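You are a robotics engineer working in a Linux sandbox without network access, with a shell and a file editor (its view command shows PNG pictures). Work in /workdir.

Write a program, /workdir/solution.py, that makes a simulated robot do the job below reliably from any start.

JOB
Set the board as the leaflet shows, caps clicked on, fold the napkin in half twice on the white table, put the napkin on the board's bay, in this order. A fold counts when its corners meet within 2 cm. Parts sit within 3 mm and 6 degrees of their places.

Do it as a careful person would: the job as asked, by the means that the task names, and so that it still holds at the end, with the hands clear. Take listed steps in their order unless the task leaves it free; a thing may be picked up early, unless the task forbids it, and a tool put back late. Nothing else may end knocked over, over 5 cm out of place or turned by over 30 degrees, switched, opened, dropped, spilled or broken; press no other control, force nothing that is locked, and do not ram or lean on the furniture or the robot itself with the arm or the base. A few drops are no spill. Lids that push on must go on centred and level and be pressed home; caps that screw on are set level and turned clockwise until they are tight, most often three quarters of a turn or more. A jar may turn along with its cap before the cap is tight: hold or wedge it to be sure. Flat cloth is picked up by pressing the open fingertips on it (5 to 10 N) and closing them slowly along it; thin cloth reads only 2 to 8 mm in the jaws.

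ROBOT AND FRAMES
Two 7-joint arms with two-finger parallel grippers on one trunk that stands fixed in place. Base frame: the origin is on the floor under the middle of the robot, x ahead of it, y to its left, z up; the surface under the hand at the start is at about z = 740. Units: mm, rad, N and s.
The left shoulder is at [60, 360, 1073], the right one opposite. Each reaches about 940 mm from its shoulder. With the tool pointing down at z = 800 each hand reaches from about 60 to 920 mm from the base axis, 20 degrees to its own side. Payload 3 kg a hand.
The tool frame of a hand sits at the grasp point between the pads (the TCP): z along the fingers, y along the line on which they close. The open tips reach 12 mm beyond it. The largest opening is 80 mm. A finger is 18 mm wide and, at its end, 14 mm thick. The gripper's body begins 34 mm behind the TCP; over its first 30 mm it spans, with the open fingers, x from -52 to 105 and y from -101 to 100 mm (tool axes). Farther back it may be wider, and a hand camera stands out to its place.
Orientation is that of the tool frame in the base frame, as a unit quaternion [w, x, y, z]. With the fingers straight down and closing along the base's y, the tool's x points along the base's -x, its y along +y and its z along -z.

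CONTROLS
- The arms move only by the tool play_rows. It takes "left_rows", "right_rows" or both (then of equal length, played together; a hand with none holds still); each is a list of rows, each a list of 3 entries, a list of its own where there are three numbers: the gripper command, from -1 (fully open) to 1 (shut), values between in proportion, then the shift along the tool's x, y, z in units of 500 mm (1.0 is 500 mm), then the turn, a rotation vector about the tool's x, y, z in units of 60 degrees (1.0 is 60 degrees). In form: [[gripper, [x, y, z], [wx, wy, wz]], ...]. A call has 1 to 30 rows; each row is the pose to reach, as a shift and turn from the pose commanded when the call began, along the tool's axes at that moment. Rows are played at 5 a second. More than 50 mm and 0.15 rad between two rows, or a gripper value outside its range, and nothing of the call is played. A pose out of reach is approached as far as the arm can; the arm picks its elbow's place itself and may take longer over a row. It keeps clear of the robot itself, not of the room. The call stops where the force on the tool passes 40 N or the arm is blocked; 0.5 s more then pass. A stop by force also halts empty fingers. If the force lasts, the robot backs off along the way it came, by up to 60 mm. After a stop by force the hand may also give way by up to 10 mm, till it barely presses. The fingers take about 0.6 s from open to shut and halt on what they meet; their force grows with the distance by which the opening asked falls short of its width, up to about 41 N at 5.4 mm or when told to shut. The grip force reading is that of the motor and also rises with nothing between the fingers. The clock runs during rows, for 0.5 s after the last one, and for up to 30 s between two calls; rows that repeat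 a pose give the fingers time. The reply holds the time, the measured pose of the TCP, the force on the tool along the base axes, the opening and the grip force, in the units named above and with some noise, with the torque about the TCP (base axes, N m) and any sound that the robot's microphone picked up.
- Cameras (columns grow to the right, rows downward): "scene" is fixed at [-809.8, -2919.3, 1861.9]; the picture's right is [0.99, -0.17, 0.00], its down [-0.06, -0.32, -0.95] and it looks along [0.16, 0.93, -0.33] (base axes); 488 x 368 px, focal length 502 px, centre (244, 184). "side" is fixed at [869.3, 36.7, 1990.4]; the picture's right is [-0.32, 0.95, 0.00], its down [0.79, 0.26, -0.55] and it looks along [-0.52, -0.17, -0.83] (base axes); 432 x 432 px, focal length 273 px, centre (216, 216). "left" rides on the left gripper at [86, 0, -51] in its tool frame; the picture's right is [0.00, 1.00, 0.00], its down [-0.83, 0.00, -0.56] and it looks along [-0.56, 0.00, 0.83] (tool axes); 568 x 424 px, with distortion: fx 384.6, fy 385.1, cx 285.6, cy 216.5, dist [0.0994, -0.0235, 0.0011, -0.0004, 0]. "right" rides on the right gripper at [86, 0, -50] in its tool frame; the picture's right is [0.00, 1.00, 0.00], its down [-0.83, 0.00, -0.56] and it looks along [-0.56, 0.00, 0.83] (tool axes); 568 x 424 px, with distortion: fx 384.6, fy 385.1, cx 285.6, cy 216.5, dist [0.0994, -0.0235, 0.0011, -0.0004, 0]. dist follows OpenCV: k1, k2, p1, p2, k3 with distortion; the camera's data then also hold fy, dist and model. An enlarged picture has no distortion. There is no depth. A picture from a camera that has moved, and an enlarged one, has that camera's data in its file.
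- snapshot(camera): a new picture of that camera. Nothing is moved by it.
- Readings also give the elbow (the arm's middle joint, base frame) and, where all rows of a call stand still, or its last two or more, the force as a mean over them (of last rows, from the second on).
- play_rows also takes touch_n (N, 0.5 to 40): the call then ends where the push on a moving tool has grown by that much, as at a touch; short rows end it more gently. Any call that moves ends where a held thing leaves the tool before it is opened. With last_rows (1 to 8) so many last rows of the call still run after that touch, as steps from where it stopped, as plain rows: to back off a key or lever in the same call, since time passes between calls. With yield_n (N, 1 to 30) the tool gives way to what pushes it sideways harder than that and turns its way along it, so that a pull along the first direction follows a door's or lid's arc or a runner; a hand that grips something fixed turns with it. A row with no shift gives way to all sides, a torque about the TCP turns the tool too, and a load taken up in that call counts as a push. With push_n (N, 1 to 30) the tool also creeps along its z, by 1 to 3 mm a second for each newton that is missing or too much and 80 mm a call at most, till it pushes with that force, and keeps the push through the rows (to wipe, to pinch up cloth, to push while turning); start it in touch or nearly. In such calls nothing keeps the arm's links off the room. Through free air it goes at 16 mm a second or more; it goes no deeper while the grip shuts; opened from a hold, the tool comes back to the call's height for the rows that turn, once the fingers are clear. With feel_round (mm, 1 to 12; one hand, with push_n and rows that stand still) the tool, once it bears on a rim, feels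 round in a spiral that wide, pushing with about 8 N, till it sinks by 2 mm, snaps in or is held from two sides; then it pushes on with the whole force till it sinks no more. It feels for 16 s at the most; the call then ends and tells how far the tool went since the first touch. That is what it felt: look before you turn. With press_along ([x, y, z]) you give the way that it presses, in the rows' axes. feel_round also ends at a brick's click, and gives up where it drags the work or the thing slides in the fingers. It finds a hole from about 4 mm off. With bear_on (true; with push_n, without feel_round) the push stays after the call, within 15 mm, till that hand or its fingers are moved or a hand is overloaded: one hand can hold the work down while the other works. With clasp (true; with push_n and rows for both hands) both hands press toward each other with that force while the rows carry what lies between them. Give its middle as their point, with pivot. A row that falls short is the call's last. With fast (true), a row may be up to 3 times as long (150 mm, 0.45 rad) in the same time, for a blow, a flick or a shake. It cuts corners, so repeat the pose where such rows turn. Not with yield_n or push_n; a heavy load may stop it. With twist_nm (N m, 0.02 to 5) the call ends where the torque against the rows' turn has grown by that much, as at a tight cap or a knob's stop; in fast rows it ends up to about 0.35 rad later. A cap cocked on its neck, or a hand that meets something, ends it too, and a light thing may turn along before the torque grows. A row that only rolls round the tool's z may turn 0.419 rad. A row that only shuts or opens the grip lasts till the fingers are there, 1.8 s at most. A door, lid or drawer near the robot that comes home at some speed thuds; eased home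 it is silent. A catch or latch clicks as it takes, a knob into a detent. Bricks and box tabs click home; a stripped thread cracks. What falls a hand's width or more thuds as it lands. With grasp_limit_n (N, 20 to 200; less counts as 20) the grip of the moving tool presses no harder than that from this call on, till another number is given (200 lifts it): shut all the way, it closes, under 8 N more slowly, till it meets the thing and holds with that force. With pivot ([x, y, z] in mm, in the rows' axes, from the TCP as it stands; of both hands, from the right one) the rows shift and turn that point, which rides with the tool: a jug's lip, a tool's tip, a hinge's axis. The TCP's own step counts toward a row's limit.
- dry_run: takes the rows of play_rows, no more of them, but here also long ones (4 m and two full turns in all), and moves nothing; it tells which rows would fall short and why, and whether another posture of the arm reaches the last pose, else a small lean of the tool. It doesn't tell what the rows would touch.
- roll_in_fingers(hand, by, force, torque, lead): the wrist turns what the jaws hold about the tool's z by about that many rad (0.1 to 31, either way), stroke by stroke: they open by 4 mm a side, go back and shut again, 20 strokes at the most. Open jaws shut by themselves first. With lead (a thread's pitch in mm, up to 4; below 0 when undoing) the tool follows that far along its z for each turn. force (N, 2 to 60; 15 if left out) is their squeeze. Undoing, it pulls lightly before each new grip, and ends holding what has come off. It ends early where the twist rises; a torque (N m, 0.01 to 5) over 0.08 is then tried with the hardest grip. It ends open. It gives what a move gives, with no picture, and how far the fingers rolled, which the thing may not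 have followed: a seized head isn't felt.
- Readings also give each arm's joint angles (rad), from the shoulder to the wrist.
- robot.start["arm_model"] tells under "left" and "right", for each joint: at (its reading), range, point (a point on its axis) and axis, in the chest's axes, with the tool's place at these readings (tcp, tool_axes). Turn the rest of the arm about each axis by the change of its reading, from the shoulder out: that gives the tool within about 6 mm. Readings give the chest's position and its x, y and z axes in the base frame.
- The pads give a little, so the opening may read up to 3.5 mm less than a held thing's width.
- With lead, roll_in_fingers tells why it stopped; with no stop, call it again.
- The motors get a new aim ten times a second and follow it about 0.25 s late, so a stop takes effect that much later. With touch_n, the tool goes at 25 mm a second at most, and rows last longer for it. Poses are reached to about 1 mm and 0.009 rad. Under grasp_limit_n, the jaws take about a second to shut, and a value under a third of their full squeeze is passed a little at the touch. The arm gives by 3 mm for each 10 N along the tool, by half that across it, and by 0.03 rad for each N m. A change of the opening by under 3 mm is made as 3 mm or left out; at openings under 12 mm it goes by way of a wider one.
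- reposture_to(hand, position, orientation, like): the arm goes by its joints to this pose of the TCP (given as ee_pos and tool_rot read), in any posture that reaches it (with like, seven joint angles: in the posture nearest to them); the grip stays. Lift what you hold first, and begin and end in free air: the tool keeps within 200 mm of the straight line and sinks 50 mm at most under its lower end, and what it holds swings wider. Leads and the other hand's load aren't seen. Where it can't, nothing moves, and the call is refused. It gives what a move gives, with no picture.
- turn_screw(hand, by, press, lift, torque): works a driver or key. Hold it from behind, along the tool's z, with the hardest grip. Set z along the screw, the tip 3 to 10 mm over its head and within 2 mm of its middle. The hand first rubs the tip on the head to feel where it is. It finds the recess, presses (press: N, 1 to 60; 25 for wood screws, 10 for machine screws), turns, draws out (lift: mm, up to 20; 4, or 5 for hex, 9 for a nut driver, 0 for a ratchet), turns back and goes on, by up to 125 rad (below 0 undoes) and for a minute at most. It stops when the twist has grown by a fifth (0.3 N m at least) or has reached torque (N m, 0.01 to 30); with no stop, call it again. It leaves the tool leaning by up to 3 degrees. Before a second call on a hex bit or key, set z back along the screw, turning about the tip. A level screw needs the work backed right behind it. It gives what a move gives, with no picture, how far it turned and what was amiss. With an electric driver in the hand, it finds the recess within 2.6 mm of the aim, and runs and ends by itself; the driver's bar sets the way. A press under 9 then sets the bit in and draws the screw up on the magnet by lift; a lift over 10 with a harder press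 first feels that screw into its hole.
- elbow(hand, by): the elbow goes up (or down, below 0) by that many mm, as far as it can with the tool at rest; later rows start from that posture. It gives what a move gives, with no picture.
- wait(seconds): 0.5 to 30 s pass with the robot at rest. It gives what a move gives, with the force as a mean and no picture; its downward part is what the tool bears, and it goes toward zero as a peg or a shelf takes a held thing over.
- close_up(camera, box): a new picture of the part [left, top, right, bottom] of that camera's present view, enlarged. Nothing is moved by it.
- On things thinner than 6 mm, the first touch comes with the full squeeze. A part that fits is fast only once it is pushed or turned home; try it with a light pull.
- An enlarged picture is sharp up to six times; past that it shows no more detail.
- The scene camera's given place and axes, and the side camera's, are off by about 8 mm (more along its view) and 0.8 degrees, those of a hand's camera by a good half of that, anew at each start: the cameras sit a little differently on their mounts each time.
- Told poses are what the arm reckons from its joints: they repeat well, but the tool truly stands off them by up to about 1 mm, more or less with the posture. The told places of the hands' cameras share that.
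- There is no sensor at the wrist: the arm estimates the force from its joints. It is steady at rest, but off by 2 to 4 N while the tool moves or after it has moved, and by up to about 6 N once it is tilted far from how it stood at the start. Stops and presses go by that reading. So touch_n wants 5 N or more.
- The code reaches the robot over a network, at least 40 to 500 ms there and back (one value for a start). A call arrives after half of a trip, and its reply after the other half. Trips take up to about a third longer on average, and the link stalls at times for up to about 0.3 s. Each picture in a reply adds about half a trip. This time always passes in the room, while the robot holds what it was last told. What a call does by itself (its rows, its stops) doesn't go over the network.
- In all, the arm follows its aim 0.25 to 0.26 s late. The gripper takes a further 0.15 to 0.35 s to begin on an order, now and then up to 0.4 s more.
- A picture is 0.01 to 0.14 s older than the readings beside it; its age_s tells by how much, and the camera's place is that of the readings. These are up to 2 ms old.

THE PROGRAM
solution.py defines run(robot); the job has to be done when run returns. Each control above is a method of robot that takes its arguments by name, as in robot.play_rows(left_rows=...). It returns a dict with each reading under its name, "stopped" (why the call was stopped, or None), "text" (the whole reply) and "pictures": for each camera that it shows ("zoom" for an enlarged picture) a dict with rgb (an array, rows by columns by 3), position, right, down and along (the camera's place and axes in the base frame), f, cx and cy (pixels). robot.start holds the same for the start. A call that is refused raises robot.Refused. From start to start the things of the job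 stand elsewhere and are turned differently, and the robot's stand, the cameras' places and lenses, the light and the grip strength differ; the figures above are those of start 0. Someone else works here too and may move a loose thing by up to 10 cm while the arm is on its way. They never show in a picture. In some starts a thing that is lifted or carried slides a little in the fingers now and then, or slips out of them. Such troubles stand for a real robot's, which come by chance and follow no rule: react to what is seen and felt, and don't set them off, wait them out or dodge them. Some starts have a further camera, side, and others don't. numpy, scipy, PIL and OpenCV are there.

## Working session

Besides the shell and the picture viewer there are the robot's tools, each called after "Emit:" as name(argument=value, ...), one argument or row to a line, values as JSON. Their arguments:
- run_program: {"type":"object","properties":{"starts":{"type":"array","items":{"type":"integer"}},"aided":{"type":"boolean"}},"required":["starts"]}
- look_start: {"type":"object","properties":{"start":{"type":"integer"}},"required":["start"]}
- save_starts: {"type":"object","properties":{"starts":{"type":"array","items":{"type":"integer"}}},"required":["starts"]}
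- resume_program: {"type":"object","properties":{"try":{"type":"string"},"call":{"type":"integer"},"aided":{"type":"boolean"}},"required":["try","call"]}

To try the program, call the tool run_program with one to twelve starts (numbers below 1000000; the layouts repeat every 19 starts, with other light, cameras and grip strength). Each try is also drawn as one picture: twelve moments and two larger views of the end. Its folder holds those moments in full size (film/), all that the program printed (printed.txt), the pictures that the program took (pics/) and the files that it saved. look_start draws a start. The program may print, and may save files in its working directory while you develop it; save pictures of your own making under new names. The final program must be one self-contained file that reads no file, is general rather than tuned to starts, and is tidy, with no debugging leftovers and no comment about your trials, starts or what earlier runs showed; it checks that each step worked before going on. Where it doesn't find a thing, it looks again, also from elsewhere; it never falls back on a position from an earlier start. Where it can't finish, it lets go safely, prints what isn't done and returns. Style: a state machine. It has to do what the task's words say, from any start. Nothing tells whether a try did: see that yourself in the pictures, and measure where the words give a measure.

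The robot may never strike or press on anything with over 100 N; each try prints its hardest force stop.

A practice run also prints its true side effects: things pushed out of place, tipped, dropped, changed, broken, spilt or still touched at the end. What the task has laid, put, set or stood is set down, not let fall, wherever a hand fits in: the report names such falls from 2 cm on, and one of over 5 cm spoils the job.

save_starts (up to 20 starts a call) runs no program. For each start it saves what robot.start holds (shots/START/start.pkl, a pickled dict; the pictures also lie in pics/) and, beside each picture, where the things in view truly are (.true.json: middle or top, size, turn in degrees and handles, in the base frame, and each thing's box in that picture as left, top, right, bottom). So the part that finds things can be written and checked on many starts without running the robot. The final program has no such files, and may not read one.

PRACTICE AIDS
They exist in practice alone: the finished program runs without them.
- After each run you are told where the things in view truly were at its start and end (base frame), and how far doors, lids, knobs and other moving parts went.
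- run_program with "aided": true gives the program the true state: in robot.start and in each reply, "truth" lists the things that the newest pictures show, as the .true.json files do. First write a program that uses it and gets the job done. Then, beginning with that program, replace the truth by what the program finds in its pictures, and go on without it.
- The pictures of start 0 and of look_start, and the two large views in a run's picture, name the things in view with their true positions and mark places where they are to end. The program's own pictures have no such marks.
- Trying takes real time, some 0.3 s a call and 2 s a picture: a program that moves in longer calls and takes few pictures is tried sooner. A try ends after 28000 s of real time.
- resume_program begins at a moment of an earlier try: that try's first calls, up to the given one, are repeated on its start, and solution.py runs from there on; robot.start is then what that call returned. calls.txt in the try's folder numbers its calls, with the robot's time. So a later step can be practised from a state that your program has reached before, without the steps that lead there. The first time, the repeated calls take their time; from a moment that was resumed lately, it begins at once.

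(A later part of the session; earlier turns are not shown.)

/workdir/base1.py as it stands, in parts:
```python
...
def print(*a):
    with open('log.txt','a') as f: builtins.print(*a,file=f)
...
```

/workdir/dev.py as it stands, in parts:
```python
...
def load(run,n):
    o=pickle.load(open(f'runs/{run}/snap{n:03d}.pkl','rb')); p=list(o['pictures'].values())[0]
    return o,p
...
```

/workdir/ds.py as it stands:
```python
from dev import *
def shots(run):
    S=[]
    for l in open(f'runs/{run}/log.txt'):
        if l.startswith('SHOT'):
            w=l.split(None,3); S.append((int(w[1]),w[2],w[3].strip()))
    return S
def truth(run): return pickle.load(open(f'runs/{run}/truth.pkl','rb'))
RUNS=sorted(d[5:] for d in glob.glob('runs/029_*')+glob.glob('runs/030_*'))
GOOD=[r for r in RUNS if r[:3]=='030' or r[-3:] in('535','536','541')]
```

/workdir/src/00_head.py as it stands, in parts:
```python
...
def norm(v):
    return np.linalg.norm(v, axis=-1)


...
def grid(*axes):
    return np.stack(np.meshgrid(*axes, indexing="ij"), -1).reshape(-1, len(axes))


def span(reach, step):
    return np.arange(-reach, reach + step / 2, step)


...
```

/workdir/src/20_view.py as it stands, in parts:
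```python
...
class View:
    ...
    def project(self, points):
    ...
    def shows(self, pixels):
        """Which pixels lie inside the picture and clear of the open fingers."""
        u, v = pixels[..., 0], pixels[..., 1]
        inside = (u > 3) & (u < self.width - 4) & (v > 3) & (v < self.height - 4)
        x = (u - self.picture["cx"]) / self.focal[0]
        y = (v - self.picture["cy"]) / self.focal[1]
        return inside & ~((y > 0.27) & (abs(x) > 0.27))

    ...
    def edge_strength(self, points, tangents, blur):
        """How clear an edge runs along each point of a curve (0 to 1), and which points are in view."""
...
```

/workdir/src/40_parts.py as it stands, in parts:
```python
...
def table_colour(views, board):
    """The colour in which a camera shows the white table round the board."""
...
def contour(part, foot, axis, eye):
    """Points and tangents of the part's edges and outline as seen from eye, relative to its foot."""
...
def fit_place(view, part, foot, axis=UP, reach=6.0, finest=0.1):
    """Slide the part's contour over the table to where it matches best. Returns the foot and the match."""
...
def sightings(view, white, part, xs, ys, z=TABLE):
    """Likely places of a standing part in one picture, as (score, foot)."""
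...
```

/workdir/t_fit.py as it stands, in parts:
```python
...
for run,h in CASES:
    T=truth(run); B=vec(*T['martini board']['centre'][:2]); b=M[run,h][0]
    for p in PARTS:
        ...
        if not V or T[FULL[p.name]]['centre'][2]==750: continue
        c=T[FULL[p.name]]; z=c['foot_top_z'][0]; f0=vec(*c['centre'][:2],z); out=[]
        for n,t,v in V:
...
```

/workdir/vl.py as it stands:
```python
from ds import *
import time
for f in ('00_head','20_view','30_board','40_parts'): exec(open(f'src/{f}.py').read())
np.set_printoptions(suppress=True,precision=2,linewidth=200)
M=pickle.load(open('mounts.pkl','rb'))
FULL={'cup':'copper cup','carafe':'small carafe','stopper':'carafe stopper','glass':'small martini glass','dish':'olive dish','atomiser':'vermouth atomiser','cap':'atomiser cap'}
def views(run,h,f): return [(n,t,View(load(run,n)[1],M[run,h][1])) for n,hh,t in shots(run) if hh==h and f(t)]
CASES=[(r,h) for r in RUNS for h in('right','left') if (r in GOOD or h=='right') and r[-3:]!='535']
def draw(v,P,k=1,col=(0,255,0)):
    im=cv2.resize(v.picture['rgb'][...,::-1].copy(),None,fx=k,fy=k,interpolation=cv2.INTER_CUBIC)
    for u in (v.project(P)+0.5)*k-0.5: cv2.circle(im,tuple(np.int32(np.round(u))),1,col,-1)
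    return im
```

View /workdir/v/a.png

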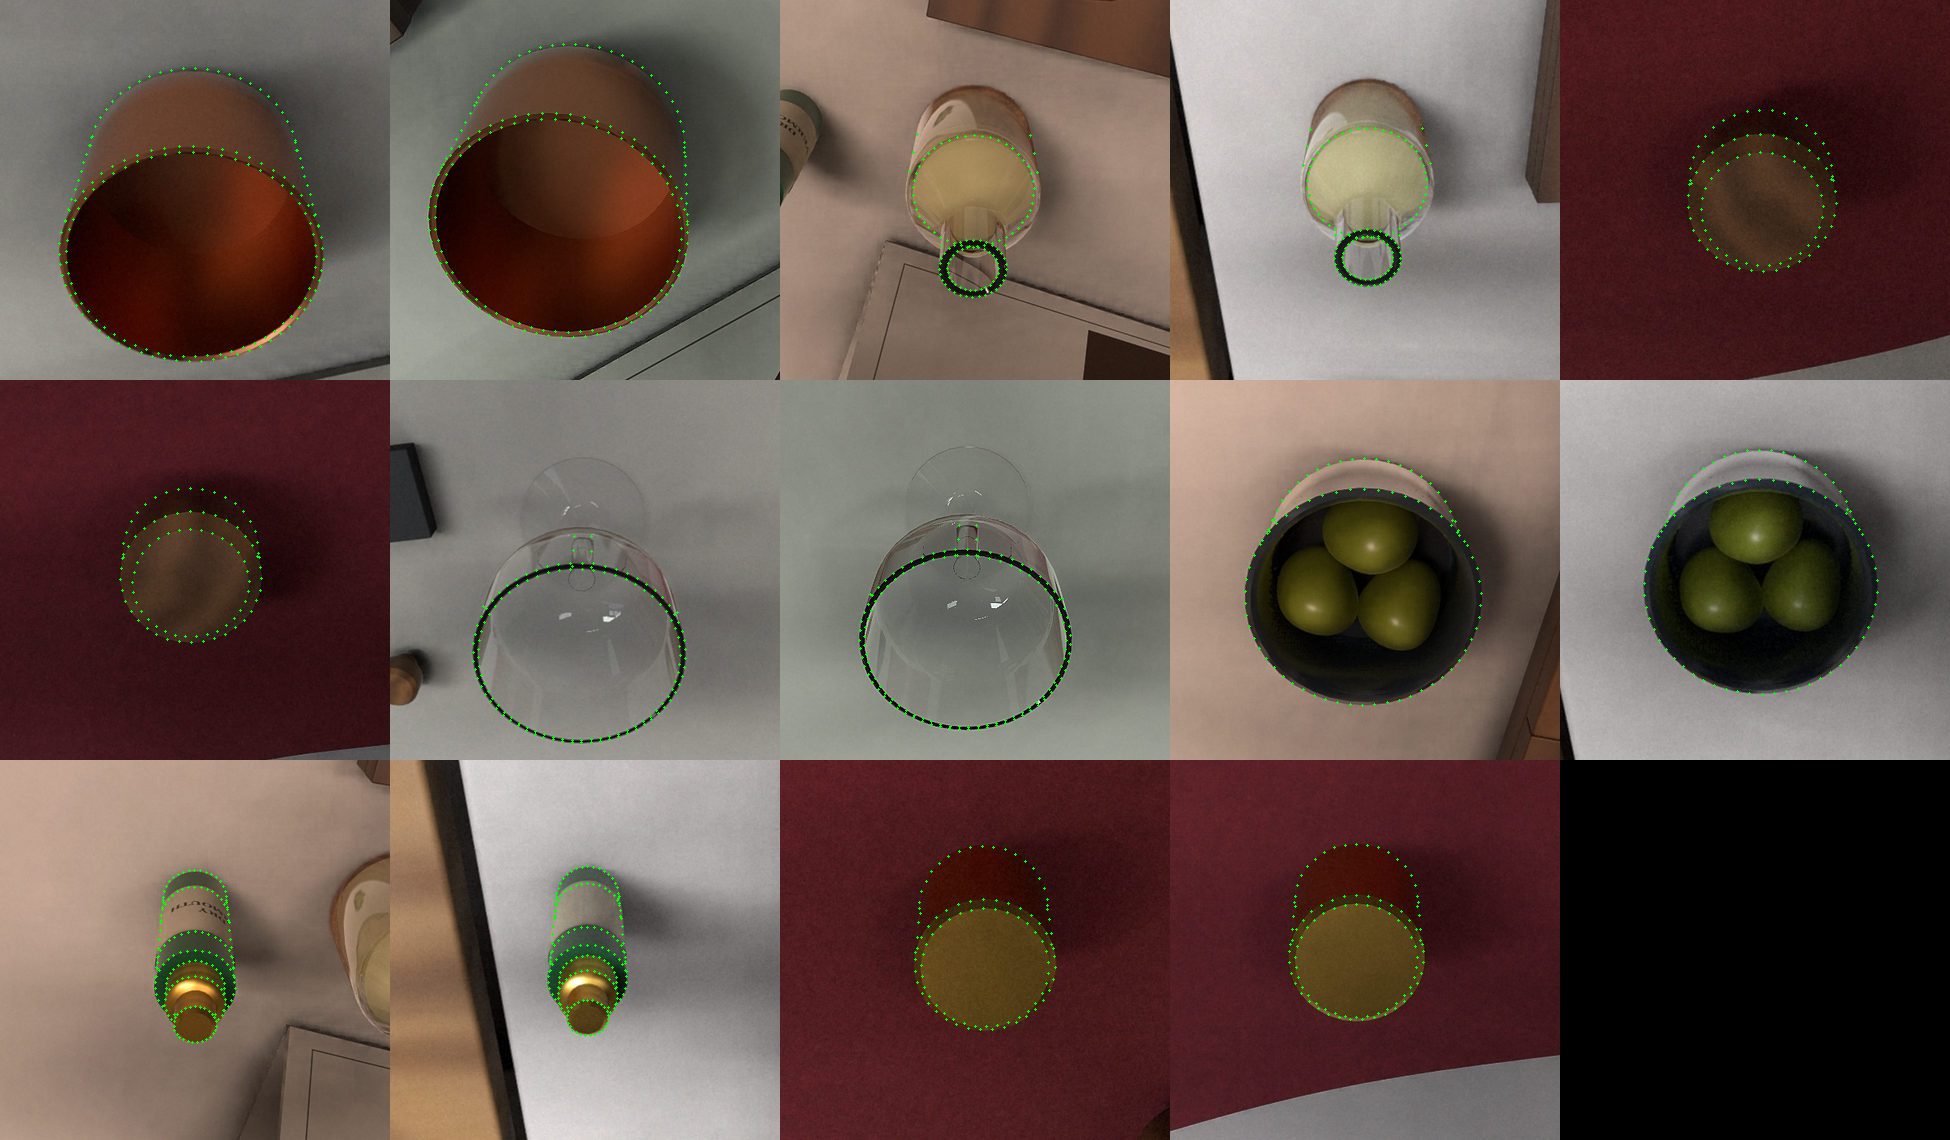

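```bash
cd /workdir; cat > t_ring.py <<'E'
from vl import *
import copy
for p in PARTS:
    D=[]
    for run,h in CASES:
        T=truth(run); B=vec(*T['martini board']['centre'][:2]); b=M[run,h][0]
        V=views(run,h,lambda t:t=='zoom '+FULL[p.name])
        if not V or T[FULL[p.name]]['centre'][2]==750: continue
        c=T[FULL[p.name]]; f0=vec(*c['centre'][:2],c['foot_top_z'][0])+[*(b[:2]-B),0]; v=V[0][2]
        f,s=fit_place(v,p,f0); D.append((v,f,f-f0))
    m=np.mean([d[2] for d in D],0); out=[]
    for r,z in p.rings+([(27,1.5)] if p.name=='glass' else [(20.3,1)] if p.name=='carafe' else []):
        S=np.zeros((13,21))
        for i,dr in enumerate(span(0.6,0.1)):
            q=copy.copy(p); q.rings=[(r+dr,z)]
            for v,f,d in D:
                P,Tn=contour(q,f,UP,v.eye); k=abs(Tn[:,2])<0.01
                S[i]+=v.edge_strength(f-m+P[k]+span(2,0.2)[:,None,None]*UP,Tn[k],1.0)[0].mean(1)/len(D)
        i,j=np.unravel_index(S.argmax(),S.shape); out.append((round(r-0.6+0.1*i,1),round(z-2+0.2*j,1),round(S.max(),2)))
    print(p.name,m,np.array(out).tolist())
E
python t_ring.py; cat > t_det.py <<'E'
from vl import *
res={p.name:[] for p in PARTS}; t0=time.time(); nv=0
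for run,h in CASES[::2]:
    T=truth(run); b=M[run,h][0]; w=table_colour([v for _,_,v in views(run,h,lambda t:t=='cal')],b)
    xs,ys=b[0]+np.arange(-220,380,1.5),b[1]+np.arange(-290,620,1.5)
    for n,t,v in views(run,h,lambda t:t in('survey','hover small carafe','hover small martini glass')):
        nv+=1
        for p in PARTS:
            if FULL[p.name] not in T: continue
            c=vec(*T[FULL[p.name]]['centre']); vis=v.shows(v.project(c+grid([-p.radius,p.radius],[-p.radius,p.radius],[0,p.height/2]))).all()
            S=sightings(v,w,p,xs,ys); good=[s for s,f in S if norm(f[:2]-c[:2])<5]; bad=[(s,f) for s,f in S if norm(f[:2]-c[:2])>=12]
            res[p.name].append((max(good+[0]) if vis else np.nan,max([s for s,f in bad]+[0]),run[-3:],n,(max(bad,key=lambda a:a[0])[1][:2]-b[:2]).astype(int).tolist() if bad else None))
print('s/view',(time.time()-t0)/nv)
for k,r in res.items():
    g=sorted([(round(a[0],2),a[2],a[3]) for a in r if a[0]==a[0]]); bd=sorted([(round(a[1],2),*a[2:]) for a in r],key=lambda a:-a[0])
    print(k,len(g),'median',g[len(g)//2][0],'low',g[:4],'\n   false',bd[:5])
E
python t_det.py
```

```text
s/view 0.3396393160025279
cup 14 median 0.51 low [(0.44, '547', 19), (0.45, '548', 19), (0.46, '543', 21), (0.49, '548', 18)] 
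   false [(0.14, '547', 18, [65, 416]), (0.11, '540', 5, [141, 151]), (0.11, '558', 22, [211, 244]), (0.09, '549', 18, [124, 478]), (0.07, '538', 5, [154, 148])]
carafe 7 median 0.43 low [(0, '540', 5), (0.39, '540', 6), (0.41, '538', 6), (0.43, '540', 9)] 
   false [(0.08, '532', 6, [233, -178]), (0, '532', 5, None), (0, '532', 9, None), (0, '534', 5, None), (0, '534', 6, None)]
stopper 23 median 0.47 low [(0.42, '534', 9), (0.43, '547', 18), (0.44, '540', 5), (0.45, '541', 22)] 
   false [(0.27, '547', 19, [156, 101]), (0.21, '536', 18, [158, 97]), (0.21, '543', 21, [157, 102]), (0.2, '541', 18, [158, 97]), (0.2, '545', 18, [157, -80])]
glass 17 median 0.38 low [(0.27, '543', 21), (0.29, '547', 19), (0.32, '536', 22), (0.32, '550', 19)] 
   false [(0.05, '541', 18, [90, 103]), (0.05, '545', 18, [93, 103]), (0.05, '546', 18, [95, 104]), (0.05, '548', 18, [93, 101]), (0.05, '549', 18, [106, 102])]
dish 5 median 0.55 low [(0.46, '538', 5), (0.54, '532', 5), (0.55, '534', 6), (0.58, '538', 6)] 
   false [(0, '532', 5, None), (0, '532', 6, None), (0, '532', 9, None), (0, '534', 5, None), (0, '534', 6, None)]
atomiser 8 median 0.21 low [(0, '538', 6), (0.1, '540', 6), (0.16, '538', 5), (0.17, '540', 5)] 
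   false [(0, '532', 5, None), (0, '532', 6, None), (0, '532', 9, None), (0, '534', 5, None), (0, '534', 6, None)]
cap 23 median 0.62 low [(0.28, '558', 19), (0.33, '558', 18), (0.44, '549', 19), (0.48, '547', 18)] 
   false [(0.39, '532', 6, [-144, -170]), (0.35, '534', 6, [72, -177]), (0.34, '534', 5, [71, -200]), (0.33, '532', 5, [-143, -192]), (0.32, '540', 9, [47, -164])]Traceback (most recent call last):
  File "/workdir/t_ring.py", line 18, in <module>
    S[i]+=v.edge_strength(f-m+P[k]+span(2,0.2)[:,None,None]*UP,Tn[k],1.0)[0].mean(1)/len(D)
          ~~~~~~~~~~~~~~~^^^^^^^^^^^^^^^^^^^^^^^^^^^^^^^^^^^^^^^^^^^^^^^^
  File "<string>", line 71, in edge_strength
  File "<string>", line 71, in <genexpr>
  File "<string>", line 88, in sample
cv2.error: OpenCV(4.12.0) /io/opencv/modules/imgproc/src/imgwarp.cpp:1703: error: (-215:Assertion failed) !_map1.empty() in function 'remap'
```

```bash
cd /workdir; sed -i 's/k=abs(Tn\[:,2\])<0.01$/k=abs(Tn[:,2])<0.01\n                if not k.any(): continue/' t_ring.py; python t_ring.py; python - <<'E'
import pickle
o=pickle.load(open('runs/030_start543/snap005.pkl','rb')); print(o.keys()); print(o['state'])
E
grep -h "     >" runs/02[0-8]*/log.txt | sed 's/[0-9.]\+/N/g' | sort | uniq -c | sort -rn | head -12 | cut -c1-250; grep -h " t=" runs/0[012]*/log.txt | sed -E 's/^.* r(eal)?=[0-9]+ //; s/ ?(r|l|left|right) (p=)?\[.*//; s/[0-9.]+/N/g' | sort | uniq -c | sort -rn | head -12 | cut -c1-300
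```

```text
cup [ 0.29 -0.14  0.  ] [[25.6, 1.3, 0.31], [27.9, 42.4, 0.65], [26.4, 42.4, 0.61]]
carafe [ 0.36 -0.19  0.  ] [[18.5, 46.5, 0.31], [8.4, 88.4, 0.76], [6.5, 88.6, 0.77], [20.5, 3.0, 0.32]]
stopper [ 0.31 -0.23  0.  ] [[11.0, 12.9, 0.31], [11.0, 22.6, 0.53], [8.9, 24.6, 0.3]]
glass [ 0.75 -0.27  0.  ] [[28.7, 112.9, 0.82], [27.5, 112.8, 0.82], [27.5, 1.1, 0.1]]
dish [0.69 0.11 0.  ] [[23.9, 27.7, 0.71], [21.1, 1.5, 0.61]]
atomiser [0.28 0.08 0.  ] [[9.7, -0.1, 0.64], [9.7, 13.0, 0.45], [10.9, 47.0, 0.54], [10.4, 58.8, 0.68], [7.5, 58.9, 0.58], [7.4, 67.9, 0.57], [4.8, 76.7, 0.61]]
cap [0.29 0.04 0.  ] [[9.8, -1.3, 0.55], [10.5, 23.6, 0.59], [9.5, 24.6, 0.48]]
dict_keys(['stopped', 'text', 'taken', 'truth', 'pictures', 'state', 'cam'])
{'stopped': None, 'time': 27.4, 'left_ee_pos': [429.9, 560.0, 1079.8], 'left_tool_rot': [0.0, 0.0, 1.0, 0.0], 'left_contact_force': [2.3, -0.2, 0.8], 'left_mean force': [2.26, -0.22, 0.81], 'left_torque': [-0.18, 0.29, -0.14], 'left_grip_width': 79.9, 'left_gripper_force': 0.1, 'left_joint angles': [-0.12, -0.419, -0.347, 2.456, -0.157, 1.086, -0.367], 'left_elbow': [0.1, 381.0, 1393.1], 'right_ee_pos': [591.9, -129.5, 1077.6], 'right_tool_rot': [-0.217, -0.001, 0.976, 0.0], 'right_contact_force': [-0.8, -1.2, 0.8], 'right_mean force': [-0.82, -1.19, 0.84], 'right_torque': [0.05, -0.06, -0.2], 'right_grip_width': 79.9, 'right_gripper_force': 0.0, 'right_joint angles': [0.099, 0.379, 0.311, 1.518, 0.058, 1.665, 0.403], 'right_elbow': [246.0, -315.9, 1338.0], "right joints allow a turn about the tool's z of": [1.745, -4.712], 'chest position': [-0.1, 0.0, 1072.8], 'chest axes': [[1.0, 0.0, 0.0], [0.0, 1.0, 0.0], [0.0, 0.0, 1.0]]}
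      1      > left hand out of reach, approached as far as the arm can: row N (row N: joint N at its end (N is at the shoulder); short by N mm and N rad)
   4715 
    277 None
     48 stopped in row N (left hand): the held thing left the tool; the commanded pose is now the measured one
      9 stopped in row N (right hand): the held thing left the tool; the commanded pose is now the measured one
      7 stopped in row N (left hand): the force on the tool passed its limit at N N (the readings are from after the stop); the commanded pose is now the measured one
      7 stopped in row N (left hand): the arm was blocked (arm near the other arm); the commanded pose is now the measured one
      4 stopped in row N (right hand): the force on the tool passed its limit at N N (the readings are from after the stop); the commanded pose is now the measured one
      2 stopped in row N (right hand): the arm was blocked; the commanded pose is now the measured one
      2 stopped in row N (left hand): the force on the tool passed its limit at N N (the readings are from after the stop) (hand on the other arm); the commanded pose is now the measured one
      1 stopped in row N (left hand): the arm was blocked (hand on the other arm); the commanded pose is now the measured one
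```

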